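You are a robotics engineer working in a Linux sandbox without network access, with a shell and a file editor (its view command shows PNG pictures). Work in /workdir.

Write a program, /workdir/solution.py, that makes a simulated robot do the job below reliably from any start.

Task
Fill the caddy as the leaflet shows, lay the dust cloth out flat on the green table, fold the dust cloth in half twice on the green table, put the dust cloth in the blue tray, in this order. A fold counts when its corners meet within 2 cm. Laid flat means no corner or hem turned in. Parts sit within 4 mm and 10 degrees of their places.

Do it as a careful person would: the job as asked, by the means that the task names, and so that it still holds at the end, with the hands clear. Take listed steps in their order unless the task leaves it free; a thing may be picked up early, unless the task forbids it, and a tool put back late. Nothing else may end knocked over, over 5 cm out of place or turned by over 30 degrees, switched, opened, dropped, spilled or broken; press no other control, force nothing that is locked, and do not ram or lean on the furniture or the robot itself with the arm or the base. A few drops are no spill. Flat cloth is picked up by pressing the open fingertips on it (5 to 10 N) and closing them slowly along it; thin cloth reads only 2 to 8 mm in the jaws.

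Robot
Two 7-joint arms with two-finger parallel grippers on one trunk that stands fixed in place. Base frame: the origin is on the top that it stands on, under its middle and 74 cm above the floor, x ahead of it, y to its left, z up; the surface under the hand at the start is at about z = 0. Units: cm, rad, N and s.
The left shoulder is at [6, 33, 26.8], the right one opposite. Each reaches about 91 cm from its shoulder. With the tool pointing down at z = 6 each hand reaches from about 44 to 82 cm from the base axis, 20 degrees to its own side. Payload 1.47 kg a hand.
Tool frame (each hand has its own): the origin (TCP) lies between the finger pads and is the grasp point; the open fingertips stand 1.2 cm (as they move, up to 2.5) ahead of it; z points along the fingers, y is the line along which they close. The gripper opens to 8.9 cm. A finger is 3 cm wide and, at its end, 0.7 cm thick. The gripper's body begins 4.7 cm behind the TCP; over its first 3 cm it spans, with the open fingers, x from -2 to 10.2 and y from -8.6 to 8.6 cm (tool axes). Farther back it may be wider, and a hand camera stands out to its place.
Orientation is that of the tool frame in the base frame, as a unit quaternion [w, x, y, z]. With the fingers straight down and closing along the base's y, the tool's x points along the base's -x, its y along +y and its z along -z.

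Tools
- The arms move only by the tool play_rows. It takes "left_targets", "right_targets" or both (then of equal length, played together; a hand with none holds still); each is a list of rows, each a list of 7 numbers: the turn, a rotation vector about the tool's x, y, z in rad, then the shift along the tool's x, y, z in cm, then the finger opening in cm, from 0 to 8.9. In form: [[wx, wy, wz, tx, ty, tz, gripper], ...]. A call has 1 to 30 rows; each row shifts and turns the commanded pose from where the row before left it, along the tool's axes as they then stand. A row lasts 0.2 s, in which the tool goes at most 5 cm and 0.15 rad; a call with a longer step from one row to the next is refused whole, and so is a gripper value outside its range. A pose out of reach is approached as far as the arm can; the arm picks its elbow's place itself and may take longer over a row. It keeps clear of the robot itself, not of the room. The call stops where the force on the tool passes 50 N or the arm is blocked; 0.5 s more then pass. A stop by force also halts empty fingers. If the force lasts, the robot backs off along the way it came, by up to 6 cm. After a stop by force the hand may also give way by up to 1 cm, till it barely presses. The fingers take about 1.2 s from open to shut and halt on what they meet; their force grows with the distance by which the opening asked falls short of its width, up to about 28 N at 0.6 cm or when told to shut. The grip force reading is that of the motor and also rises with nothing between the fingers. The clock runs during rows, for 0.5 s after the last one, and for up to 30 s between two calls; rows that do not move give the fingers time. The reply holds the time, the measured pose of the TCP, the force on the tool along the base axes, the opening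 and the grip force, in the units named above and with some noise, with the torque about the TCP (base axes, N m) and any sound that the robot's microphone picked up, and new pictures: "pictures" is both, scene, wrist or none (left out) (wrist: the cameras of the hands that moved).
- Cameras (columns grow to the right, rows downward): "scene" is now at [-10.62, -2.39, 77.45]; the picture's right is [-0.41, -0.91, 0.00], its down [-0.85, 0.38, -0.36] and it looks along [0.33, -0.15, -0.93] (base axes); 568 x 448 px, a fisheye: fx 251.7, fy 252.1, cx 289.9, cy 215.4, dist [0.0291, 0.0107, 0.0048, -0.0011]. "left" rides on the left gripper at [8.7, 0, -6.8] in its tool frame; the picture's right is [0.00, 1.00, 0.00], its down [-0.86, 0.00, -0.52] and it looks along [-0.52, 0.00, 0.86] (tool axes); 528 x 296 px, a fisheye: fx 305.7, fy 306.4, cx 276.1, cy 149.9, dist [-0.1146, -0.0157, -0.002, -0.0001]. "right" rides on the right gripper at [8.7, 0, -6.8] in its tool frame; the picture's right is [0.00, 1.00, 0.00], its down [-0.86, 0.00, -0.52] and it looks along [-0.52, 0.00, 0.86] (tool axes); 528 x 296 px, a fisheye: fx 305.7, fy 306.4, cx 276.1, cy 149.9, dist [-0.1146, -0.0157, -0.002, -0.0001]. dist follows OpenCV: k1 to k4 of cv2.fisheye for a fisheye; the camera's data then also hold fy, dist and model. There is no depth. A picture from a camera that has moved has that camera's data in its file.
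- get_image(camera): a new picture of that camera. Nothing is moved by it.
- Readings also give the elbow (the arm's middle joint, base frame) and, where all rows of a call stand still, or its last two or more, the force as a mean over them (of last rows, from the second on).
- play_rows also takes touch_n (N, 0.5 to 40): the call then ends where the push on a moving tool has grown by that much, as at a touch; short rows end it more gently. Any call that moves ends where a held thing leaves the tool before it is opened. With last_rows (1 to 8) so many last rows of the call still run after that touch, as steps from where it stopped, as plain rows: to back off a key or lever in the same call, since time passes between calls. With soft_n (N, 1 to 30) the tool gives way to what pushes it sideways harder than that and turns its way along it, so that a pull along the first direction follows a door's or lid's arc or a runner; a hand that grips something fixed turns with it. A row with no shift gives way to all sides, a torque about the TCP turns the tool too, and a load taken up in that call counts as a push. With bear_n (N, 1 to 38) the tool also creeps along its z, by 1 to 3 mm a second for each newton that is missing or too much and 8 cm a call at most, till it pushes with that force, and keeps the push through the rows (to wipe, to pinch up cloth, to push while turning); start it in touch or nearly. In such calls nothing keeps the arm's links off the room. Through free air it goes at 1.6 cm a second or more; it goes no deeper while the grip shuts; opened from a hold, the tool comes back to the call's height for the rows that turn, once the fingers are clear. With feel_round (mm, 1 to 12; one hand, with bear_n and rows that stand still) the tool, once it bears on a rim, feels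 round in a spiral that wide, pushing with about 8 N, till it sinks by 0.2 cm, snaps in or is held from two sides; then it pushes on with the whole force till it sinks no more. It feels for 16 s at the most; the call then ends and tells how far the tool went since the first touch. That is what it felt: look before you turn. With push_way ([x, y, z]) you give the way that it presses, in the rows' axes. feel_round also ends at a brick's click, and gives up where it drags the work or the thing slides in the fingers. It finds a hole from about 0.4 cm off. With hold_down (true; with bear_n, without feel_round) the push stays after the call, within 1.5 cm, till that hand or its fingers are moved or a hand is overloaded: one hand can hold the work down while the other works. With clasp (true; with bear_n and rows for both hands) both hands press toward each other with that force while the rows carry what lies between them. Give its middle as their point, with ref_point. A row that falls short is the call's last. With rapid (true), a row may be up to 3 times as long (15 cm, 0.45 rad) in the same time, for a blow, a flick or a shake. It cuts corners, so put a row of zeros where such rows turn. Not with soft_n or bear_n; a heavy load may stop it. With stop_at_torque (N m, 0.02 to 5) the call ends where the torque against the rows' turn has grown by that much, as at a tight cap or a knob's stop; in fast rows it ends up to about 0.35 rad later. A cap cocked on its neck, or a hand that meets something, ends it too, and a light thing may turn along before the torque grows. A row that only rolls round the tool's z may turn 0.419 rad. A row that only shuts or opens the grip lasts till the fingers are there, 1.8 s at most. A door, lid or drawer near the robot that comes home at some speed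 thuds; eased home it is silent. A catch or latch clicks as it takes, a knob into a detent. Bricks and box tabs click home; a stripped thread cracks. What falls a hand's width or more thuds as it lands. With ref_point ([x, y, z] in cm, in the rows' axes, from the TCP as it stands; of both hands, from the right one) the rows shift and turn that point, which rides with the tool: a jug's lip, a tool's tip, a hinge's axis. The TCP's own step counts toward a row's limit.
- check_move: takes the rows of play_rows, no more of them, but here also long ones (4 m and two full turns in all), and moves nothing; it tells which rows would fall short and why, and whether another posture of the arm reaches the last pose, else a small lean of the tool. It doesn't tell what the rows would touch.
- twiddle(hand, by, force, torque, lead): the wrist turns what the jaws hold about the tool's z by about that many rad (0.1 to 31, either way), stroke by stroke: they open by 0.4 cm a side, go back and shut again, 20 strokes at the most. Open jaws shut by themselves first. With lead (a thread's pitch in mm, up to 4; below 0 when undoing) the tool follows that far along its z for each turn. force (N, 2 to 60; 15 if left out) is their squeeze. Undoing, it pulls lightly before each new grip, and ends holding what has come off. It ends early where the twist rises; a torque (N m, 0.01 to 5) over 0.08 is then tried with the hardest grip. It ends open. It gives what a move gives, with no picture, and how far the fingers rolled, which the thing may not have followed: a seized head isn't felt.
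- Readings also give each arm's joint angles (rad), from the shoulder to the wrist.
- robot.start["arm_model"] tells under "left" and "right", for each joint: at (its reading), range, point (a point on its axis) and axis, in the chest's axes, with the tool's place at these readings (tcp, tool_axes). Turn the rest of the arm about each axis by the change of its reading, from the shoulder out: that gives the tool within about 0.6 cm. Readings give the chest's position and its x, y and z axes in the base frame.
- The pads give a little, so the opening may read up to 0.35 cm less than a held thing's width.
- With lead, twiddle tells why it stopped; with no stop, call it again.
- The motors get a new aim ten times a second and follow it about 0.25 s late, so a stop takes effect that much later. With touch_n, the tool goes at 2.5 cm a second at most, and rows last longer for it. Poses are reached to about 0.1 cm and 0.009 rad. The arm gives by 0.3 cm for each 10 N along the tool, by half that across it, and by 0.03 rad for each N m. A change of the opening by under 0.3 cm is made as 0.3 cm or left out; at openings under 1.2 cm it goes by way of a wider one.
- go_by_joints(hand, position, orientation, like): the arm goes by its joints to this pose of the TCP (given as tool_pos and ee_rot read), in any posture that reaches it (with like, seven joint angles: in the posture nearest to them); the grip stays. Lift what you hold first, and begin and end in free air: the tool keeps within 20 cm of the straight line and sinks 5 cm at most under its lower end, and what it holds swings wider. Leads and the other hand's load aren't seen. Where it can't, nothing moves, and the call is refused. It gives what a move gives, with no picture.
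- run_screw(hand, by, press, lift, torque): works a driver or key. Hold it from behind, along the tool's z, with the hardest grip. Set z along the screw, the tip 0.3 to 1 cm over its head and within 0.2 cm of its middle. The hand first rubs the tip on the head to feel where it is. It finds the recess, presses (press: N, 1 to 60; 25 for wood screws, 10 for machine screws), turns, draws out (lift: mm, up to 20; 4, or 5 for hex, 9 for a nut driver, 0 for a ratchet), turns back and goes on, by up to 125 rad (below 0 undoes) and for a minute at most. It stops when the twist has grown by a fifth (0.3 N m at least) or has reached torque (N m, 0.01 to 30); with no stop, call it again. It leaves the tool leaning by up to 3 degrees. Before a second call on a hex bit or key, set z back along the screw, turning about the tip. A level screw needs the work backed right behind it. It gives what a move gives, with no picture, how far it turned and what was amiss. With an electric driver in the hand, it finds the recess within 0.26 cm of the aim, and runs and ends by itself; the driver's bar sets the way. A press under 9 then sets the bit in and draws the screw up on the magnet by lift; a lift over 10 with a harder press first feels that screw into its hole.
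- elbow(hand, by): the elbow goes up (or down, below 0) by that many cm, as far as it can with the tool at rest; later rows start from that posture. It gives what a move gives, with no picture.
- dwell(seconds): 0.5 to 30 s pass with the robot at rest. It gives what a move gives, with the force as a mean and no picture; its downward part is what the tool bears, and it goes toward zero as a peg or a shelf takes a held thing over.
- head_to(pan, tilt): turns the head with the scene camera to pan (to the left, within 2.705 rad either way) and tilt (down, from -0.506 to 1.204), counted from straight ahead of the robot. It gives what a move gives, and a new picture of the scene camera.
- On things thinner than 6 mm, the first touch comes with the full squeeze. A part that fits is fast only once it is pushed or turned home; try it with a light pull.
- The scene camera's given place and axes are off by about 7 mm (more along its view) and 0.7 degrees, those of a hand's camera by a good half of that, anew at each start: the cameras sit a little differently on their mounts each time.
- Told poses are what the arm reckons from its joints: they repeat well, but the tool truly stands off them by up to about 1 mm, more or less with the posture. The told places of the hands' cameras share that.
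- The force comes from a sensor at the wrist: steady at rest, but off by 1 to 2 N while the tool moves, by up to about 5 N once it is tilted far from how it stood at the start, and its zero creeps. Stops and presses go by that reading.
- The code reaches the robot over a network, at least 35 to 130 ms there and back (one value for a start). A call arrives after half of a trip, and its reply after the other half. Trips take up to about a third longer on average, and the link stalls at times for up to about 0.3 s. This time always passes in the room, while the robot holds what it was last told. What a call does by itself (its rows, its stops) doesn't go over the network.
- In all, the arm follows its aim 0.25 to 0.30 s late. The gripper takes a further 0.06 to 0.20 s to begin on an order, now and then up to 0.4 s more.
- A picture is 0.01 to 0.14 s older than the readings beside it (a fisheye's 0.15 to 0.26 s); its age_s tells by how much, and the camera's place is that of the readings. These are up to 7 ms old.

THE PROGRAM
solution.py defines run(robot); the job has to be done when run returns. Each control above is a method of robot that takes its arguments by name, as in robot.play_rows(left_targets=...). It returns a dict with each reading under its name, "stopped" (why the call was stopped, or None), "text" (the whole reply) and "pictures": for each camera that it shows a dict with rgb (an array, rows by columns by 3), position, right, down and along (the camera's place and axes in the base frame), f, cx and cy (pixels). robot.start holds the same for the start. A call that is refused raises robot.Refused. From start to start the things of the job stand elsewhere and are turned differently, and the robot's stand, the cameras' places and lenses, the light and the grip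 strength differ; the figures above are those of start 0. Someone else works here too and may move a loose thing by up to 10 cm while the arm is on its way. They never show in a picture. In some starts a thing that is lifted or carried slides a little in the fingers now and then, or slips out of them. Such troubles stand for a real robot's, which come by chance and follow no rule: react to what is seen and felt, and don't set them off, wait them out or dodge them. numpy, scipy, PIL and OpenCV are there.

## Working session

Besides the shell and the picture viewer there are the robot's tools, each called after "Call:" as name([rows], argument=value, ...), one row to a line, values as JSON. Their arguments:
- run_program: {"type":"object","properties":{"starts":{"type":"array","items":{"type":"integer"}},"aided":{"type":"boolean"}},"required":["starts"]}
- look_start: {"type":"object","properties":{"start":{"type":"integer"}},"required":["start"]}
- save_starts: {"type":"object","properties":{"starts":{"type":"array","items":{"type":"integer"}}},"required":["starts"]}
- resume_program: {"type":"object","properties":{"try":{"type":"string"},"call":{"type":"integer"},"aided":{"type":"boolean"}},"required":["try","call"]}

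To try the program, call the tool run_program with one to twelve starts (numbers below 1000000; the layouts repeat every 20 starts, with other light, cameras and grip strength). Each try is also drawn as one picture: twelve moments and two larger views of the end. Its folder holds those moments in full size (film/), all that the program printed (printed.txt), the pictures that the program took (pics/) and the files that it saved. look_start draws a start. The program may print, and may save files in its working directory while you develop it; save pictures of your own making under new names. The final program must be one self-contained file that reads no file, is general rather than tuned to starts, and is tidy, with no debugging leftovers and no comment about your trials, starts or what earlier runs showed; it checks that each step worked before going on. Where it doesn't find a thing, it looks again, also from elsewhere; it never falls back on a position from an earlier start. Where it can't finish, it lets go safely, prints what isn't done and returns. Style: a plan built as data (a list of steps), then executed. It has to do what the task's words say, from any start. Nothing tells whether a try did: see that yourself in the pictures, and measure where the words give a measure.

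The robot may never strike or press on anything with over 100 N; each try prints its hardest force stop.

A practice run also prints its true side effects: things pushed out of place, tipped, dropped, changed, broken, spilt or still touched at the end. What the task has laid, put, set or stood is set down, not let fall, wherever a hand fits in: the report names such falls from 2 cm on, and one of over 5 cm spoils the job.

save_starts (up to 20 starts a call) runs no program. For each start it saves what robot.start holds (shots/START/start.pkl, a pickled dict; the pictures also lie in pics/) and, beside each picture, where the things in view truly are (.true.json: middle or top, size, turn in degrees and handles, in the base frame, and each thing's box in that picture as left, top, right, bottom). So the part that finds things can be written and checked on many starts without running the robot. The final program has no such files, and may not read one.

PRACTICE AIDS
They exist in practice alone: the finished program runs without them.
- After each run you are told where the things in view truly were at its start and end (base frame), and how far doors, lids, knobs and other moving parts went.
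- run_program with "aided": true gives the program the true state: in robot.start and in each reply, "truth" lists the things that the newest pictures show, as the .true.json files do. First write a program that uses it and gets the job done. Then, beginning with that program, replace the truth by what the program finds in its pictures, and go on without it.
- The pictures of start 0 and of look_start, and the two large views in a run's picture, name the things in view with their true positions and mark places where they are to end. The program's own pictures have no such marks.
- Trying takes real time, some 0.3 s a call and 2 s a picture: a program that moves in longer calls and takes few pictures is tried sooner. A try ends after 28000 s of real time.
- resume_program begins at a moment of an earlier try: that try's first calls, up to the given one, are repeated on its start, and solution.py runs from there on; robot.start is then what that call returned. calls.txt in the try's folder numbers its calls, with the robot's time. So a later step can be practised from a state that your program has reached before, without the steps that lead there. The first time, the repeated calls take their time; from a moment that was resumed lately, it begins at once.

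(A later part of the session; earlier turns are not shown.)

```bash
cd /workdir && cat src/c_arms.py src/d_caddy.py
```

```text
# ---------------------------------------------------------------- the arms

class Arms:
    """Moves the hands through poses and keeps the newest readings."""

    def __init__(self, robot):
        self.robot = robot
        self.reading = robot.start
        self.opening = {LEFT: WIDE_OPEN, RIGHT: WIDE_OPEN}
        self.mount = {camera: np.zeros(6) for camera in (LEFT, RIGHT, 'scene')}

    def pose(self, hand):
        place = np.array(self.reading[hand + '_tool_pos'], float)
        w, x, y, z = self.reading[hand + '_ee_rot']
        roll = math.degrees(self.reading[hand + '_joint angles'][6]) * (1 if hand == RIGHT else -1)
        return pose_of(place, Rotation.from_quat([x, y, z, w]).as_matrix() @ FINGERS_DOWN,
                       azimuth(hand, place) + 180 - roll)

    def width(self, hand):
        return self.reading[hand + '_grip_width']

    def force(self, hand):
        return np.array(self.reading.get(hand + '_mean force') or self.reading[hand + '_ft_force'], float)

    def look(self, camera):
        return View(self.robot.get_image(camera=camera)['pictures'][camera], self.mount[camera])

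    def play(self, rows, **options):
        """Play rows for one or both hands; False if they were stopped or fell short."""
        for first in range(0, max(map(len, rows.values())), 30):
            self.reading = self.robot.play_rows(
                **{hand + '_targets': some[first:first + 30] for hand, some in rows.items()}, **options)
            if self.reading['stopped'] or 'out of reach' in self.reading['text']:
                return False
        return True

    def rows(self, hand, start, goal, count, opening=None):
        """Rows from one pose to another, and from the present opening to a new one."""
        path = np.linspace(start, goal, count + 1)
        axes = [tool_axes(p) for p in path]
        openings = np.linspace(self.opening[hand], self.opening[hand] if opening is None else opening, count + 1)
        self.opening[hand] = openings[-1]
        return [[*Rotation.from_matrix(axes[i].T @ axes[i + 1]).as_rotvec().tolist(),
                 *(axes[i].T @ (path[i + 1, :3] - path[i, :3])).tolist(), float(openings[i + 1])]
                for i in range(count)]

    def move(self, *stations, step=4.5, rest=0, opening=None, **options):
        """Go through stations at step cm a row; False if the way was not finished.

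        A station is {hand: pose}, or a pair of that and an opening which the fingers come to along the way.
        """
        stations = [station if isinstance(station, tuple) else (station, None) for station in stations]
        self.opening.update(opening or {})
        now = {hand: self.pose(hand) for hand in set(opening or {}).union(*(poses for poses, _ in stations))}
        rows = {hand: [] for hand in now}
        for poses, width in stations:
            count = max(math.ceil(max(norm((goal - now[hand])[:3]) / step,
                                      (abs((goal - now[hand])[3]) + norm((goal - now[hand])[4:])) / 8.4,
                                      0 if width is None else abs(width - self.opening[hand]) / 0.8, 1))
                        for hand, goal in poses.items())
            for hand in now:
                rows[hand] += self.rows(hand, now[hand], poses.get(hand, now[hand]), count, width)
            now.update(poses)
        for hand in now:
            rows[hand] += self.rows(hand, now[hand], now[hand], 1) * rest
        return self.play(rows, **options)

    def mind_elbows(self):
        """Raise an elbow that has swung out to the side, where the upper arm could meet the leaflet."""
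        for hand in SIDE:
            ahead = unit(azimuth(hand, to_base(self.pose(hand), UP * 27)))
            if abs(cross(ahead, np.array(self.reading[hand + '_elbow'][:2]) - SHOULDER[hand])) > 11:
                self.reading = self.robot.elbow(hand=hand, by=20)

    def go(self, *stations, **options):
        """A move that has to get there."""
        self.mind_elbows()
        if not self.move(*stations, **options):
            raise Trouble(self.reading['stopped'] or 'a pose is out of reach')

    def fingers(self, opening, rest=1):
        self.move(opening=opening, rest=rest)

    def raised(self, z, *hands):
        return {hand: at_height(self.pose(hand), max(z, self.pose(hand)[2])) for hand in hands}

    def rise(self, hand, z, **options):
        return self.move(self.raised(z, hand), **options)


def hand_outline(opening):
    """Points on the outside of a gripper with its camera, in the frame of its pose."""
    points = [(x, side * (opening / 2 + thickness * part), z)
              for z, thickness in ((-2.5, 0.7), (-1.0, 1.1), (0.5, 1.7), (2.5, 2.8), (4.7, 4.15), (7.5, 4.15))
              for x in (-1.5, 0, 1.5) for side in (-1, 1) for part in (0, 0.5, 1)]
    points += [(x, y, z) for x in (-10.2, -8, -6, -4) for y in (-2.5, 0, 2.5) for z in (4.7, 9)]
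    points += [(*unit(angle) * (5, 6.5), z) for angle in range(0, 360, 30) for z in (9, 16, 23)]
    return np.array(points)


def gap_to_post(points, xy, radius, top):
    return np.maximum(norm(points[..., :2] - xy[:2]) - radius, points[..., 2] - top)


def gap_to_box(points, where, half, top):
    return np.maximum((np.abs(to_local(where, points)[..., :2]) - half).max(-1), points[..., 2] - top)


def gap_to_leaflet(points, leaflet):
    u, v, z = np.moveaxis(to_local(leaflet, points), -1, 0)
    return np.max([np.abs(u) - LEAFLET_HALF, 0.9 * (z * LEAFLET_SLOPE - v), v - LEAFLET_DEPTH, z - LEAFLET_HEIGHT], 0)


def wrist_in_reach(hand, p):
    """Whether the wrist is neither too near its shoulder nor too far from it, and within its roll.

    A hand that is pitched far has to point to its own side, or its elbow swings out there.
    """
    wrist = to_base(p, UP * 27)
    reach, turn = norm(wrist[:2] - SHOULDER[hand]), p[3] - 180 - azimuth(hand, wrist)
    if norm(p[4:]) > 40:
        return 26 < reach < 66 and 15 < SIDE[hand] * turn < 125
    return 19.5 < reach < 71 and abs(turn) < 168

# ---------------------------------------------------------------- filling the caddy

class Part:
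    """What is known of a part.  Its pose is that of the middle of its foot."""

    def __init__(self, seat, seat_z, rim_z, table_z, height, radius, width, grip_z, shape, channel, find, bands=None):
        self.seat, self.seat_z, self.rim_z, self.table_z = seat, seat_z, rim_z, table_z
        self.height, self.radius, self.width, self.grip_z = height, radius, width, grip_z
        self.shape, self.channel, self.find, self.bands = shape, channel, find, bands


def pot(name):
    return Part(WELLS[name], 0.6, CADDY_TOP, 0.0, POT_HEIGHT, LID_RADIUS, 4.5, 5.8, pot_shape, whiteness,
                lambda views, grid, foot: find_pot(views, grid, name, foot),
                [(0.2, 4.5, PAINTS[name]), (4.8, POT_HEIGHT, (0.8, 0.6, 0.73))])


def lies(where):
    return norm(where[4:]) > 45


PARTS = {name: pot(name) for name in WELLS}
PARTS['tape roll'] = Part(PEG, 2.55, PEG_TOP, 0.0, TAPE_HEIGHT, TAPE_RADIUS, 5.0, 2.9, tape_shape, blueness, find_tape)
PARTS['brush'] = Part(BRUSH_HOLE, 0.6, CADDY_TOP, BRUSH_FOOT, BRUSH_LENGTH, BRUSH_RADIUS, 1.8, 8.5, held_brush_shape,
                      deep_redness, find_brush, BRUSH_BANDS)
LOOKOUTS = [pose((28, -78), 42, 150, unit(-30) * 25), pose((30, -55), 42, 180, (25, 0)),
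            pose((30, -36), 40, 180, (20, 0)), pose((38, -66), 36, 180, (10, 0)), pose((28, -84), 36, 120, (0, -10))]
CLEAR_Z = 18.0


class Caddy:
    """The right hand's work at the caddy."""

    def __init__(self, arms):
        self.arms = arms
        self.leaflet = self.where = self.table_view = None
        self.parts = {}
        self.seated = set()

    def grid(self, near=None, cell=0.3):
        """Where to search: round a place or the whole side of the table, but not on the leaflet's drawings."""
        grid = Grid(2, 60, -104, -8, cell) if near is None else Grid.around(near, 16 + 20 * cell, cell)
        if self.leaflet is not None:
            grid.possible = gap_to_leaflet(grid.points(0), self.leaflet) > 1.5
        return grid

    def seat(self, name):
        part = PARTS[name]
        return pose(to_base(self.where, (*part.seat, 0)), part.seat_z)

    def note_caddy(self, view):
        """Bring the caddy's pose up to date from a view; False if it isn't seen."""
        for rough in (lambda: self.where, lambda: find_caddy([view], self.grid(self.where, 0.5))):
            guess = rough()
            if guess is not None:
                where, (share,), _ = fit_shape([view], caddy_shape, lightness, guess, (5, 5, 0, 20, 0, 0))
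                if share > 0.25:
                    self.where = where
                    self.parts.update({name: self.seat(name) for name in self.seated})
                    return True
        return False

    def note_parts(self, views, names):
        """Bring the poses of parts that stand on the table up to date; gives the names of those seen."""
        found = {name: PARTS[name].find(views, self.grid(self.parts.get(name)), PARTS[name].table_z) for name in names}
        found = {name: where for name, where in found.items() if where is not None}
        self.parts.update(found)
        return set(found)

    def note_stray(self, views, name):
        """Look for a part that has landed on the caddy or lies on its side; False if it isn't seen."""
        part = PARTS[name]
        where = part.find(views, Grid.around(self.where, 10, 0.3), CADDY_TOP)
        if where is None and part.bands:
            where = find_fallen(views, self.grid(self.parts.get(name), 0.4), part.bands, part.height, part.radius)
        self.parts.pop(name, None)
        self.parts.update({} if where is None else {name: where})
        return where is not None

    def survey(self, names):
        """Look over the table from one place after another till the caddy and these parts are found."""
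        views = []
        for name in names:
            self.parts.pop(name, None)
        self.arms.rise(RIGHT, 40)
        for lookout in LOOKOUTS:
            self.arms.go({RIGHT: lookout}, rest=1)
            views.append(self.arms.look(RIGHT))
            if len(views) < 2:
                continue
            self.table_view = views[1]
            if self.leaflet is None:
                self.leaflet = find_leaflet(views)
            if self.where is None or not any(self.note_caddy(view) for view in views):
                where = find_caddy(views, self.grid(cell=0.5))
                self.where = self.where if where is None else where
            self.note_parts(views, [name for name in names if name not in self.parts])
            if self.where is not None and self.leaflet is not None and set(names) <= set(self.parts):
                return views
        if self.where is None:
            raise Trouble('the caddy was not found')
        for name in set(names) - set(self.parts):
            self.note_stray(views, name)
        return views

    def calibrate(self):
        """See the caddy from three sides, which shows how the camera really sits on the hand."""
        for _ in range(3):
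            views = self.survey(list(PARTS))[:2]
            close = []
            for turn in (-75, 0, 75):
                station = pose(self.where[:2] + (3, 0), CLEAR_Z + 5, 180 + turn)
                self.arms.go({RIGHT: station}, rest=1)
                close.append(self.arms.look(RIGHT))
            where, shares, mount = fit_shape(close + views, caddy_shape, lightness, self.where, (5, 5, 0, 20, 0, 0),
                                             (1.3, 0.8, 0.5, 0.3, 0.3), np.zeros(6))
            if min(shares[:3]) > 0.5:
                self.where, self.arms.mount[RIGHT] = where, mount
                return
        raise Trouble('the caddy could not be measured')

    def room(self, points, but=None):
        """The least gap between some points and the things on the table."""
        gaps = [gap_to_post(points, SHOULDER[RIGHT], 8.0, 60), gap_to_box(points, self.where, CADDY_HALF, CADDY_TOP - 1.2),
                gap_to_post(points, to_base(self.where, (*PEG, 0)), PEG_RADIUS, PEG_TOP) + (9 if but == 'tape roll' else 0)]
        if self.leaflet is not None:
            gaps.append(gap_to_leaflet(points, self.leaflet) - 0.5)
        for name, where in self.parts.items():
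            if name != but:
                gaps.append(gap_to_post(points, where, PARTS[name].radius, where[2] + PARTS[name].height))
        if but != 'brush' and 'brush' in self.parts and 'brush' not in self.seated:
            gaps.append(gap_to_post(points, self.parts['brush'], 2.9, 2.5))
        return min(gap.min() for gap in gaps)

    def room_at(self, name, p, opening):
        """The least gap round the hand as it comes down to a pose."""
        outline = hand_outline(opening)
        return self.room(to_base(p, outline) + np.multiply.outer((0, 2, 4), UP)[:, None], name)

    def roomiest(self, name, stations, opening):
        """Of some hand poses, the one with enough room, little pitch and a short turn of the wrist."""
        yaw = self.arms.pose(RIGHT)[3]

        def merit(p):
            turns = abs(p[3] - yaw) + abs(p[3] - 180 - azimuth(RIGHT, p))
            return min(self.room_at(name, p, opening), 2.0) - norm(p[4:]) / 15 - turns / 400

        stations = [p for p in stations if wrist_in_reach(RIGHT, p)]
        if not stations:
            raise Trouble(f'the {name} is out of reach')
        return max(stations, key=merit)

    def grasp_pose(self, name):
        """A part that lies is best taken with the hand leaning toward its top, since it can then be stood up."""
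        part, where = PARTS[name], self.parts[name]
        opening = part.width + 1.6
        if not lies(where):
            return self.roomiest(name, [easy_pose(RIGHT, where, where[2] + part.grip_z, pitch, turn)
                                        for turn in range(-160, 161, 10) for pitch in (0, -12, 12, -22)], opening)
        spot = to_base(where, UP * min(part.grip_z, part.height - 1.3))
        yaw, opposite = (nearest(where[3] + turn, azimuth(RIGHT, spot) + 180) for turn in (180, 0))
        leaning = fingertips(spot, 0.8, yaw, unit(yaw) * 24)
        if wrist_in_reach(RIGHT, leaning) and self.room_at(name, leaning, opening) > 0.5:
            return leaning
        return self.roomiest(name, [upright(RIGHT, spot, 0.3, either) for either in (yaw, opposite)], opening)

    def pick(self, name):
        """Take a part up; gives its pose at the moment of gripping."""
        part, arms = PARTS[name], self.arms
        loose, opening = [other for other in PARTS if other not in self.seated], part.width + 1.6
        for _ in range(6):
            if name not in self.parts:
                self.survey(loose)
            if name not in self.parts:
                raise Trouble(f'the {name} was not found')
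            aim = self.grasp_pose(name)
            hover = at_height(aim, max(self.parts[name][2] + part.height + 4.5, 11))
            if name == 'brush':
                hover = shifted(hover, unit(aim[3]) * -3)
            arms.go({RIGHT: at_height(arms.pose(RIGHT), CLEAR_Z)}, {RIGHT: at_height(hover, CLEAR_Z)}, {RIGHT: hover},
                    opening={RIGHT: opening}, rest=1)
            view = arms.look(RIGHT)
            self.note_caddy(view)
            if name not in self.note_parts([view], loose) and not self.note_stray([view], name):
                continue
            grasp = self.grasp_pose(name)
            if norm((grasp - aim)[:3]) > 1.2 or abs(grasp[3] - aim[3]) > 21:
                continue
            arms.go({RIGHT: at_height(grasp, hover[2] - 1)})
            if arms.move({RIGHT: grasp}, step=0.5, touch_n=6) or lies(self.parts[name]):
                arms.fingers({RIGHT: 0})
                if abs(arms.width(RIGHT) - part.width) < 0.6:
                    return self.parts.pop(name)
                arms.fingers({RIGHT: opening})
            arms.rise(RIGHT, hover[2])
        raise Trouble(f'the {name} could not be gripped')

    def put_down(self, name, held, pitch=None):
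        """Set the held part down on a bare place, with the hand pitched as it is or otherwise."""
        part, arms = PARTS[name], self.arms
        here = arms.pose(RIGHT)
        pitch = here[4:] @ -unit(here[3]) if pitch is None else pitch
        rims = np.vstack([circle_edge(UP * z, part.radius, 1)[0] for z in (0, part.height)])
        z = -to_base(carried(held, here, easy_pose(RIGHT, here, 0, pitch)), rims)[:, 2].min()
        goal = self.roomiest(name, [easy_pose(RIGHT, spot, z, pitch, turn) for spot in bare_spots(self.table_view)
                                    for turn in (-110, -90, -70, -50, 70, 110)], part.width + 1.6)
        over = at_height(goal, CLEAR_Z + 2)
        arms.go(arms.raised(CLEAR_Z + 2, RIGHT), {RIGHT: pose(over, over[2], over[3])}, {RIGHT: over},
                {RIGHT: shifted(goal, z=1.5)}, step=3, rest=1)
        arms.move({RIGHT: shifted(goal, z=-1)}, step=0.3, touch_n=3)
        arms.fingers({RIGHT: part.width + 1.6}, rest=4)
        arms.go({RIGHT: over}, {RIGHT: pose(over, over[2], over[3])}, step=3)

    def see_in_hand(self, name, view, expected):
        """The held part's pose as the hand's camera shows it, or None.  It slides and swings about the grip."""
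        part = PARTS[name]
        pivot = UP * min(part.grip_z, part.height)

        def shape(camera):
            return [(points - pivot, *rest) for points, *rest in part.shape(camera + pivot)]

        guess = np.concatenate([to_base(expected, pivot), expected[3:]])
        fits = [fit_shape([view], shape, part.channel, shifted(guess, z=-sunk), (0.04, 0.04, 1, 0, 1, 1), (0.7, 0.4, 0.3))
                for sunk in (0, 0.8, 1.6)]
        where, (share,), _ = max(fits, key=lambda fit: round(fit[1][0], 1))
        return np.concatenate([to_base(where, -pivot), where[3:]]) if share > 0.5 else None

    def carry_height(self, name, start, goal, held):
        """The lowest height at which the hand and the part it holds pass over everything between two poses."""
        part = PARTS[name]
        foot = to_base(held, circle_edge((0, 0, 0), part.radius, 1, 12)[0])
        outline = np.vstack([hand_outline(part.width), to_local(start, foot)])
        path = np.linspace(start, goal, 30)
        z = goal[2] - part.seat_z + max(part.rim_z, 3.7) + 1.0
        while z < CLEAR_Z + 7 and self.room(np.array([to_base(at_height(p, z), outline) for p in path])) < 1.2:
            z += 1.0
        return z

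    def bring_over_seat(self, name, held):
        """Carry the held part to above its seat; gives its pose there."""
        part, arms = PARTS[name], self.arms
        for _ in range(4):
            here, seat = arms.pose(RIGHT), self.seat(name)
            goal = self.roomiest(name, [carried(here, held, pose(seat, part.seat_z, held[3] + turn))
                                        for turn in range(-360, 361, 10)], part.width + 1.0)
            z = self.carry_height(name, here, goal, held)
            arms.go({RIGHT: at_height(here, z)}, step=2)
            arms.go({RIGHT: at_height(goal, z)}, step=3, rest=1)
            held = carried(held, here, arms.pose(RIGHT))
            view = arms.look(RIGHT)
            seen = self.see_in_hand(name, view, held)
            if seen is None and abs(arms.width(RIGHT) - part.width) > 0.6:
                raise Trouble(f'the {name} is not in the fingers')
            held = held if seen is None else seen
            if not self.note_caddy(view):
                here = arms.pose(RIGHT)
                arms.go({RIGHT: at_height(here, 30)}, rest=1)
                held = carried(held, here, arms.pose(RIGHT))
                self.note_caddy(arms.look(RIGHT))
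            elif norm((self.seat(name) - seat)[:2]) < 1.0:
                return held
        raise Trouble('the caddy is not where it was')

    def let_in(self, name, held):
        """Let the held part down into its seat, feeling for it if need be; False if it stays on the rim."""
        part, arms = PARTS[name], self.arms
        goal = carried(arms.pose(RIGHT), held, pose(self.seat(name), part.seat_z, held[3]))
        rim = shifted(goal, z=part.rim_z - part.seat_z + 0.6)
        arms.go({RIGHT: at_height(rim, arms.pose(RIGHT)[2])}, {RIGHT: rim}, step=1.5, rest=1)
        arms.go({RIGHT: rim})
        arms.move({RIGHT: goal}, step=0.2, touch_n=4)
        if arms.pose(RIGHT)[2] > goal[2] + 0.5:
            down = (tool_axes(arms.pose(RIGHT)).T @ -UP).tolist()
            arms.move(opening={RIGHT: 0}, rest=2, bear_n=7, feel_round=4, push_way=down)
        return arms.pose(RIGHT)[2] < goal[2] + 0.5

    def place(self, name, held):
        part, arms = PARTS[name], self.arms
        for _ in range(4):
            held = self.bring_over_seat(name, held)
            over = arms.pose(RIGHT)
            if self.let_in(name, held):
                arms.fingers({RIGHT: part.width + 1.0})
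                arms.rise(RIGHT, part.seat_z + part.height + 4, step=2)
                return
            held = carried(held, over, arms.pose(RIGHT))
        raise Trouble(f'the {name} does not go into its place')

    def is_seated(self, name):
        part, arms = PARTS[name], self.arms
        for z, back in ((CLEAR_Z, 3), (CLEAR_Z + 2, 6)):
            here = arms.pose(RIGHT)
            lean = here[4:] * min(1, 22 / (norm(here[4:]) + 0.1))
            arms.go(arms.raised(CLEAR_Z, RIGHT), {RIGHT: pose(self.seat(name)[:2] - unit(here[3]) * back, z, here[3], lean)}, rest=1)
            view = arms.look(RIGHT)
            self.note_caddy(view)
            where = part.find([view], Grid.around(self.seat(name), 6, 0.2), part.seat_z)
            if where is not None and norm((where - self.seat(name))[:2]) < 0.4:
                return True
        return False

    def stow(self, name):
        """Put a part in its place.  If it slips on the way, start over; a pot that has toppled is first stood up."""
        arms = self.arms
        for _ in range(6):
            held, grip = self.pick(name), arms.pose(RIGHT)
            can_rise = frame(held)[:, 2] @ frame(grip)[:, 2] > 0.3
            try:
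                if not can_rise or lies(held) and name != 'brush':
                    self.put_down(name, held, 55 if can_rise else None)
                    continue
                self.place(name, held)
            except Trouble:
                arms.fingers({RIGHT: arms.opening[RIGHT]}, rest=6)
                if arms.width(RIGHT) > 1 and arms.opening[RIGHT] == 0:
                    self.put_down(name, carried(held, grip, arms.pose(RIGHT)))
                    continue
            if self.is_seated(name):
                self.seated.add(name)
                self.parts[name] = self.seat(name)
                return
        raise Trouble(f'the {name} does not sit in its place')
```

```bash
cd /workdir && cat src/e_tray.py src/f_cloth.py
```

```text
# ---------------------------------------------------------------- the tray

TRAY_HALF, TRAY_TOP, TRAY_FLOOR, TRAY_WALL = np.array([12.0, 15.5]), 3.5, 0.4, 0.5
ASIDE = {LEFT: pose((30, 42), 30, 195), RIGHT: pose((30, -48), 32, 155)}


def tray_shape(camera):
    return box_edges(camera, TRAY_HALF, TRAY_TOP)


def tray_pattern(u, v):
    outside = np.maximum(np.abs(u) - TRAY_HALF[0], np.abs(v) - TRAY_HALF[1])
    return np.where((outside < 2.5) & (outside > -2.5), (outside < 0) * 1.0, np.nan)


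def tints(rgb):
    """How red and how yellow each colour is, whatever its brightness."""
    logs = np.log(rgb + 6)
    return logs[..., 0] - logs[..., 1], logs[..., 1] - logs[..., 2]


def table_tint(view):
    """The tints of the table, which is the greenest large surface that isn't blue or yellow."""
    rgb = view.colours(Grid(8, 48, -45, 40, 0.5).points(0))
    red, yellow = tints(rgb)
    plain = (rgb[..., 1] > 50) & (yellow > 0) & (yellow < 0.4)
    if plain.sum() < 50:
        raise Trouble('the table is not in view')
    green = plain & (red < np.percentile(red[plain], 12) + 0.06)
    return np.median(red[green]), np.median(yellow[green])


def table_edge(view, start, way, tray):
    """How far the table reaches along a way from the points of a line on it."""
    steps = np.arange(0, 26, 0.1)
    points = start[:, None] + steps[:, None] * way
    slopes = gaussian_filter1d(np.log(view.colours(points) + 6), 2, axis=1, order=1)
    slopes[gap_to_box(points, tray, TRAY_HALF + 3, TRAY_TOP) < 0] = np.nan
    slopes = np.ma.median(np.ma.masked_invalid(slopes), 0).filled(0)
    change = norm(slopes - slopes.mean(1, keepdims=True)) + 0.1 * np.abs(slopes.mean(1))
    first = np.argmax(change > 0.5 * change.max())
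    return start[0] @ way + steps[first + np.argmax(change[first:first + 8])]


class Tray:
    """The left hand slides the tray out of the way to make room for the cloth, and back."""

    def __init__(self, arms):
        self.arms = arms
        self.where = self.home = None
        self.far_edge = self.left_edge = None

    def search(self, views):
        likeness, where = best_place(views, Grid(10, 56, -25, 50, 0.5), TRAY_TOP - 1, blueness, tray_pattern, 23, range(0, 180, 3))
        return where if likeness > 0.55 else None

    def locate(self):
        """Find the tray from above, trying one place after another."""
        spots = [(27, 12), (30, 28), (30, -4)]
        for xy in spots if self.where is None else [self.where[:2] - (5, 0)] + spots:
            self.arms.rise(LEFT, 20)
            self.arms.go({LEFT: pose((max(xy[0], 27), xy[1]), 38, 180, (22, 0))}, rest=1)
            view = self.arms.look(LEFT)
            rough = self.search([view])
            if rough is not None:
                where, (share,), _ = fit_shape([view], tray_shape, blueness, rough, (5, 5, 0, 20, 0, 0), (1.5, 0.8, 0.5))
                if share > 0.3:
                    self.where = where
                    return view
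        raise Trouble('the tray was not found')

    def calibrate(self):
        """See the tray from three sides, which shows how the camera sits on the hand, and find the table's edges."""
        for _ in range(3):
            views = [self.locate()]
            for turn in (-70, 0, 70):
                yaw = 175 + turn
                self.arms.go({LEFT: pose(np.maximum(self.where[:2], (29, -99)) - unit(yaw) * 2, 34, yaw, unit(yaw) * -12)}, rest=1)
                views.append(self.arms.look(LEFT))
            where, shares, mount = fit_shape(views, tray_shape, blueness, self.where, (5, 5, 0, 20, 0, 0),
                                             (1.3, 0.8, 0.5, 0.3), np.zeros(6))
            if min(shares) > 0.4:
                self.where = self.home = where
                self.arms.mount[LEFT] = mount
                return
        raise Trouble('the tray could not be measured')

    def find_edges(self):
        self.arms.go({LEFT: pose((44, 22), 36, 180, (24, 0))}, rest=1)
        view = self.arms.look(LEFT)
        self.far_edge = table_edge(view, np.linspace((40, -10, 0), (40, 36, 0), 46), np.array([1, 0, 0]), self.where)
        self.left_edge = table_edge(view, np.linspace((20, 34, 0), (self.far_edge - 1, 34, 0), 40), np.array([0, 1, 0]), self.where)

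    def slide(self, goal):
        """Slide the tray by its right wall, by way of the middle of the table, clear of the arm's foot."""
        arms = self.arms
        for _ in range(5):
            self.locate()
            yaw = nearest(self.where[3], goal[3], 180)
            if norm((self.where - goal)[:2]) < 1.5 and abs(yaw - goal[3]) < 4:
                return
            start = pose(self.where, 0, yaw)
            lane = self.lane()
            path = [goal] if abs((start - goal)[1]) < 4 else [pose((lane, start[1]), 0, 90), pose((lane, goal[1]), 0, 90), goal]
            wall = pose(to_base(start, (TRAY_WALL / 2 - TRAY_HALF[0], 0, 0)), TRAY_TOP + 0.4, yaw + 90)
            arms.go({LEFT: at_height(wall, 10)}, opening={LEFT: 3.0})
            if arms.move({LEFT: wall}, step=0.5, touch_n=6):
                arms.fingers({LEFT: 0})
                if arms.width(LEFT) > 0.1:
                    arms.move(*[{LEFT: carried(wall, start, p)} for p in path], step=0.5, touch_n=14)
                arms.fingers({LEFT: 3.0})
            arms.rise(LEFT, 12)
            self.where = goal
        raise Trouble('the tray could not be moved')

    def measure(self):
        self.arms.reading = self.arms.robot.head_to(pan=0, tilt=1.05)
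        self.calibrate()
        self.find_edges()

    def lane(self):
        return min(33.0, self.far_edge - 16.0)

    def slide_aside(self):
        self.slide(pose((self.lane(), min(self.left_edge - 8, 42)), 0, 90))

    def slide_to_packet(self):
        self.slide(pose((self.lane(), 26.5), 0, 90))

    def slide_home(self):
        if self.home is not None:
            self.slide(pose(self.home, 0, nearest(self.home[3], 90, 180)))


# ---------------------------------------------------------------- seeing the cloth

LONG, SHORT = 44.5, 31.0
HALO = 0.7  # by so much the cloth looks larger than it is


def cloth_cells(view, points, table):
    """At which of a table of points cloth is seen: warmer than the table, but neither wood nor a white arm."""
    rgb = cv2.GaussianBlur(view.colours(points), (0, 0), 0.8)
    (red, yellow), (table_red, table_yellow) = tints(rgb), table
    with np.errstate(invalid='ignore'):
        return (red - table_red > 0.12) & (np.abs(yellow - table_yellow - 0.02) < 0.13) & (rgb[..., 1] > 45)


def outline_of(cells, grid):
    """The outline of the largest patch of cells, counter-clockwise in steps of 2 mm, or None."""
    cells = cv2.morphologyEx(cells.astype(np.uint8), cv2.MORPH_CLOSE, np.ones((3, 3)))
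    contours = cv2.findContours(cells, cv2.RETR_EXTERNAL, cv2.CHAIN_APPROX_NONE)[0]
    largest = max(contours, key=cv2.contourArea, default=None)
    if largest is None or cv2.contourArea(largest) * grid.cell ** 2 < 12:
        return None
    points = largest[:, 0, ::-1] * grid.cell + grid.origin
    if cv2.contourArea(points.astype(np.float32), oriented=True) < 0:
        points = points[::-1]
    points = gaussian_filter1d(points, 1.0, axis=0, mode='wrap')
    along = np.concatenate([[0], np.cumsum(norm(np.diff(points, axis=0)))])
    return np.stack([np.interp(np.arange(0, along[-1], 0.2), along, points[:, i]) for i in (0, 1)], 1)


def tips_of(outline):
    """The points that stick out of an outline: (how much like a corner, place, outward heading), best first."""
    def wedge(reach):
        back, ahead = np.roll(outline, reach, 0) - outline, np.roll(outline, -reach, 0) - outline
        return np.degrees(np.arctan2(cross(ahead, back), (ahead * back).sum(1))) % 360, back, ahead

    angles = np.array([wedge(reach)[0] for reach in (6, 12, 20)])
    _, back, ahead = wedge(15)
    sharpness = angles.mean(0)
    tips = []
    for i in np.flatnonzero(sharpness < 140):
        if sharpness[i] <= np.take(sharpness, range(i - 10, i + 11), mode='wrap').min():
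            likeness = 1 - np.abs(angles[:, i] - (98, 90, 88)).mean() / 45
            tips.append((likeness, outline[i], heading(-back[i] / norm(back[i]) - ahead[i] / norm(ahead[i]))))
    return sorted(tips, key=lambda tip: -tip[0])


def is_covered(view, tip, outward):
    """Whether the hem of another layer shows, as a dark line, across the cloth behind a tip."""
    back, across = np.meshgrid(np.arange(4, 15, 0.08), np.linspace(-2.5, 2.5, 40), indexing='ij')
    for turn in range(40, 141, 2):
        xy = tip - back[..., None] * unit(outward) + across[..., None] * unit(outward + turn)
        light = np.log(view.colours(np.insert(xy, 2, 0.4, axis=-1))[..., 1] + 6)
        if np.nan_to_num(np.median(gaussian_filter1d(light, 1.5, axis=0, order=2), 1)).max() > 0.008:
            return True
    return False


def area(outline):
    return cv2.contourArea(outline.astype(np.float32))


def farthest(outline, way):
    return outline[np.argmax(outline @ unit(way))]


class Sheet:
    """The rectangle that an outline comes nearest to.  Its way is the heading of the sides that run outward."""

    def __init__(self, outline):
        self.outline = outline
        self.way = nearest(cv2.minAreaRect(outline.astype(np.float32))[2], 0, 90)
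        for _ in range(2):
            local = np.stack([outline @ unit(self.way), outline @ unit(self.way + 90)], 1)
            low, high = local.min(0), local.max(0)
            side = np.argmin(np.hstack([local - low, high - local]), 1)
            slopes = [np.polyfit(local[side == i, 1 - i % 2], local[side == i, i % 2], 1)[0] * (1 if i % 2 else -1)
                      for i in range(4) if np.sum(side == i) > 10]
            self.way += math.degrees(np.median(slopes))
        local = np.stack([outline @ unit(self.way), outline @ unit(self.way + 90)], 1)
        near, right, far, left = (np.median(local[side == i, i % 2]) if np.any(side == i) else 0 for i in range(4))
        self.middle = unit(self.way) * (near + far) / 2 + unit(self.way + 90) * (right + left) / 2
        self.depth, self.width = far - near - HALO, left - right - HALO
        outside = np.max(np.hstack([(near, right) - local, local - (far, left)]), 1)
        self.flaw = np.abs(outside).max()

    def point(self, out, across):
        return self.middle + unit(self.way) * out + unit(self.way + 90) * across

    def measures(self, depth, width, slack, flaw):
        return abs(self.depth - depth) < slack and abs(self.width - width) < slack and self.flaw < flaw


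# ---------------------------------------------------------------- handling the cloth

PINCH_OPENING, PINCH_INSET = 5.6, 3.6


class Cloth:
    """Looking at the cloth, pinching it and dragging it."""

    def __init__(self, arms, caddy, tray):
        self.arms, self.caddy, self.tray = arms, caddy, tray
        self.outward = {LEFT: 0.0, RIGHT: 0.0}
        self.view, self.table_tints, self.handled = None, {}, False

    @property
    def edge(self):
        return self.tray.far_edge

    @property
    def centre(self):
        """The y of the middle of the free part of the table, between the tray and the caddy."""
        caddy_side = self.caddy.where[1] + np.abs(frame(self.caddy.where)[1, :2]) @ CADDY_HALF
        return float(np.clip((self.tray.where[1] - TRAY_HALF[0] + caddy_side + 5) / 2, -7.5, 2))

    def cells(self, camera, grid, z=0.3, margin=0.6):
        """The cells of the table on which a camera now sees cloth."""
        x, y = np.moveaxis(grid.xy, -1, 0)
        on_table = (x > 6) & (x < self.edge - margin) & (y < self.tray.left_edge - 2)
        self.view = self.arms.look(camera)
        if camera not in self.table_tints:
            self.table_tints[camera] = table_tint(self.view)
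        return cloth_cells(self.view, grid.points(z), self.table_tints[camera]) & on_table

    def overview(self):
        """The outline as the head shows it, without the sliver of floor that it may place on the table's edge."""
        grid = Grid(6, 60, -60, 48, 0.25)
        cells = self.cells('scene', grid, margin=1.5).astype(np.uint8)
        brink = grid.xy[..., 0] > self.edge - 3.5
        cells[brink] = cv2.morphologyEx(cells, cv2.MORPH_OPEN, np.ones((9, 1)), borderValue=0)[brink]
        outline = outline_of(cells, grid)
        if outline is None:
            raise Trouble('the cloth is not in view')
        return outline

    def from_above(self, hand, xy, z, height=0.3):
        """The outline as a hand's camera shows it from above a place."""
        self.arms.go(self.arms.raised(14, hand), {hand: pose((max(xy[0] + 0.3 * (32 - z), 28), xy[1]), z, 180, (21, 0))},
                     opening={hand: WIDE_OPEN}, rest=1)
        grid = Grid.around(xy, min(0.8 * z, 32), 0.12)
        outline = outline_of(self.cells(hand, grid, height), grid)
        if outline is None:
            raise Trouble('the cloth is not where it was')
        return outline

    def aside(self, *hands):
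        raised = {hand: pose(p, p[2], p[3], p[4:] / 2) for hand, p in self.arms.raised(20, *hands).items()}
        self.arms.go(raised, {hand: ASIDE[hand] for hand in hands})

    def room(self, p):
        """The least gap between a pinching hand and the things on the table."""
        points = to_base(p, hand_outline(PINCH_OPENING))
        return min(self.caddy.room(points), gap_to_box(points, self.tray.where, TRAY_HALF, TRAY_TOP).min())

    def pinch_pose(self, hand, tip, outward, later=None):
        """The pose for pinching a tip along its heading; with later, one that can then be turned to that heading."""
        xy = tip - unit(outward) * PINCH_INSET
        middle = azimuth(hand, xy) + 180

        def strain(p):
            turned = 0 if later is None else abs(p[3] + nearest(later - outward, 0) - 180)
            return max(abs(p[3] - middle), turned) + 200 * (self.room(p) < 1)

        return min((pose(xy, 3.2, nearest(outward + turn, middle)) for turn in (-90, 90)), key=strain)

    def can_pinch(self, hand, tip, outward):
        p = self.pinch_pose(hand, tip, outward)
        return 21 < norm(p[:2] - SHOULDER[hand]) < 69 and norm(p[:2]) > 17 and self.room(p) > 1

    def holds(self, hand):
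        return self.arms.opening[hand] == 0 and self.arms.width(hand) > 0.08

    def squeeze(self, poses):
        """Press open fingers on the cloth and close them slowly; whether all of them then hold it."""
        arms = self.arms
        arms.go({hand: at_height(p, 9) for hand, p in poses.items()}, {hand: at_height(p, 6.5) for hand, p in poses.items()})
        arms.move(poses, step=0.5, touch_n=6)
        openings = [PINCH_OPENING] * 2 + list(np.linspace(PINCH_OPENING, 0, 7))
        arms.opening.update({hand: 0 for hand in poses})
        arms.play({hand: [[0] * 6 + [float(opening)] for opening in openings] for hand in poses}, bear_n=7)
        return min(map(arms.width, poses)) > 0.195

    def look_at_tip(self, hand, tip, outward, later=None):
        """The place and the heading of a tip as seen from close by, or None if it is gone."""
        arms = self.arms
        if not self.can_pinch(hand, tip, outward):
            return None
        hover = at_height(self.pinch_pose(hand, tip, outward, later), 13)
        arms.go(arms.raised(13, hand), {hand: at_height(hover, np.clip(arms.pose(hand)[2], 13, 20))}, {hand: hover},
                opening={hand: PINCH_OPENING}, rest=1)
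        grid = Grid.around(tip, 14, 0.12)
        outline = outline_of(self.cells(hand, grid), grid)
        if outline is None or norm(outline - tip).min() > 3:
            return None
        tips = [t for t in tips_of(outline) if norm(t[1] - tip) < 4.5 and abs(nearest(t[2] - outward, 0)) < 60]
        if tips:
            return max(tips, key=lambda t: t[0] - norm(t[1] - tip) / 4)[1:]
        return farthest(outline[norm(outline - tip) < 3.5], outward), outward

    def pinch_tip(self, hand, tip, outward, later=None):
        """Pinch a tip of the cloth; False if it is gone or won't be caught."""
        for _ in range(3):
            seen = self.look_at_tip(hand, tip, outward, later)
            if seen is None:
                break
            tip, outward = seen
            low = self.pinch_pose(hand, tip, outward, later)
            self.outward[hand] = outward - low[3]
            if self.squeeze({hand: low}):
                return True
            self.let_go(hand)
        return False

    def let_go(self, *hands):
        self.arms.fingers({hand: PINCH_OPENING for hand in hands})
        self.arms.move(self.arms.raised(14, *hands))

    def drag(self, starts, goals, yaws):
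        """Press the closed fingers of both hands on the cloth and slide it over the table."""
        arms = self.arms

        def at(places, z):
            return {hand: upright(hand, places[hand], z, yaws[hand]) for hand in SIDE}

        arms.go(arms.raised(12, LEFT, RIGHT), at(starts, 10), at(starts, 2.4), opening={LEFT: 0, RIGHT: 0})
        arms.move(at(starts, 0.6), step=0.5, touch_n=4)
        arms.move(opening={LEFT: 0, RIGHT: 0}, rest=3, bear_n=4)
        pressed = {hand: to_base(arms.pose(hand), UP * -2.6)[2] for hand in SIDE}
        arms.move({hand: upright(hand, goals[hand], pressed[hand], yaws[hand]) for hand in SIDE}, step=0.6, bear_n=4)
        arms.go(arms.raised(5, LEFT, RIGHT), arms.raised(14, LEFT, RIGHT), step=2.5)

    def take_up(self):
        """Pinch the cloth; gives the hand that holds it.

        A heap is taken by a tip.  Once handled, the cloth may be folded, and only falls open if taken by its middle.
        """
        for attempt in range(3 * self.handled, 8):
            middle = self.overview().mean(0)
            hand = RIGHT if middle[1] < 5 else LEFT
            self.aside(OTHER[hand])
            outline = self.from_above(hand, middle, 30)
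            tips = [tip[1:] for tip in tips_of(outline) if self.can_pinch(hand, *tip[1:])]
            if tips and attempt < 3:
                caught = self.pinch_tip(hand, *tips[attempt % len(tips)])
            else:
                self.arms.fingers({hand: PINCH_OPENING})
                caught = self.squeeze({hand: upright(hand, outline.mean(0), 0.6, 180 + 40 * (attempt % 3 - 1))})
            if caught:
                self.handled = True
                return hand
            self.let_go(hand)
            self.aside(hand)
        raise Trouble('the cloth could not be pinched')

    def set_down(self):
        """Put down what the hands still hold of the cloth, on the free part of the table, and take them aside."""
        arms = self.arms
        arms.fingers(dict(arms.opening), rest=3)
        holder = next((hand for hand in (RIGHT, LEFT) if self.holds(hand)), None)
        for hand in SIDE:
            if hand != holder:
                self.let_go(hand)
                self.aside(hand)
        if holder is not None:
            over = easy_pose(holder, (34, -12), 48)
            arms.move(arms.raised(30, holder), {holder: over}, {holder: at_height(over, 7)}, step=3)
            self.let_go(holder)
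            self.aside(holder)

    def make_room(self):
        """Get the cloth off the tray, if it has fallen there, and slide the tray aside."""
        self.set_down()
        for _ in range(3):
            self.tray.locate()
            self.aside(LEFT)
            outline = np.insert(self.overview(), 2, 0, axis=1)
            if gap_to_box(outline, self.tray.where, TRAY_HALF, TRAY_TOP).min() > -0.5:
                self.tray.slide_aside()
                self.aside(LEFT)
                return
            self.take_up()
            self.set_down()
        raise Trouble('the cloth could not be got off the tray')
```

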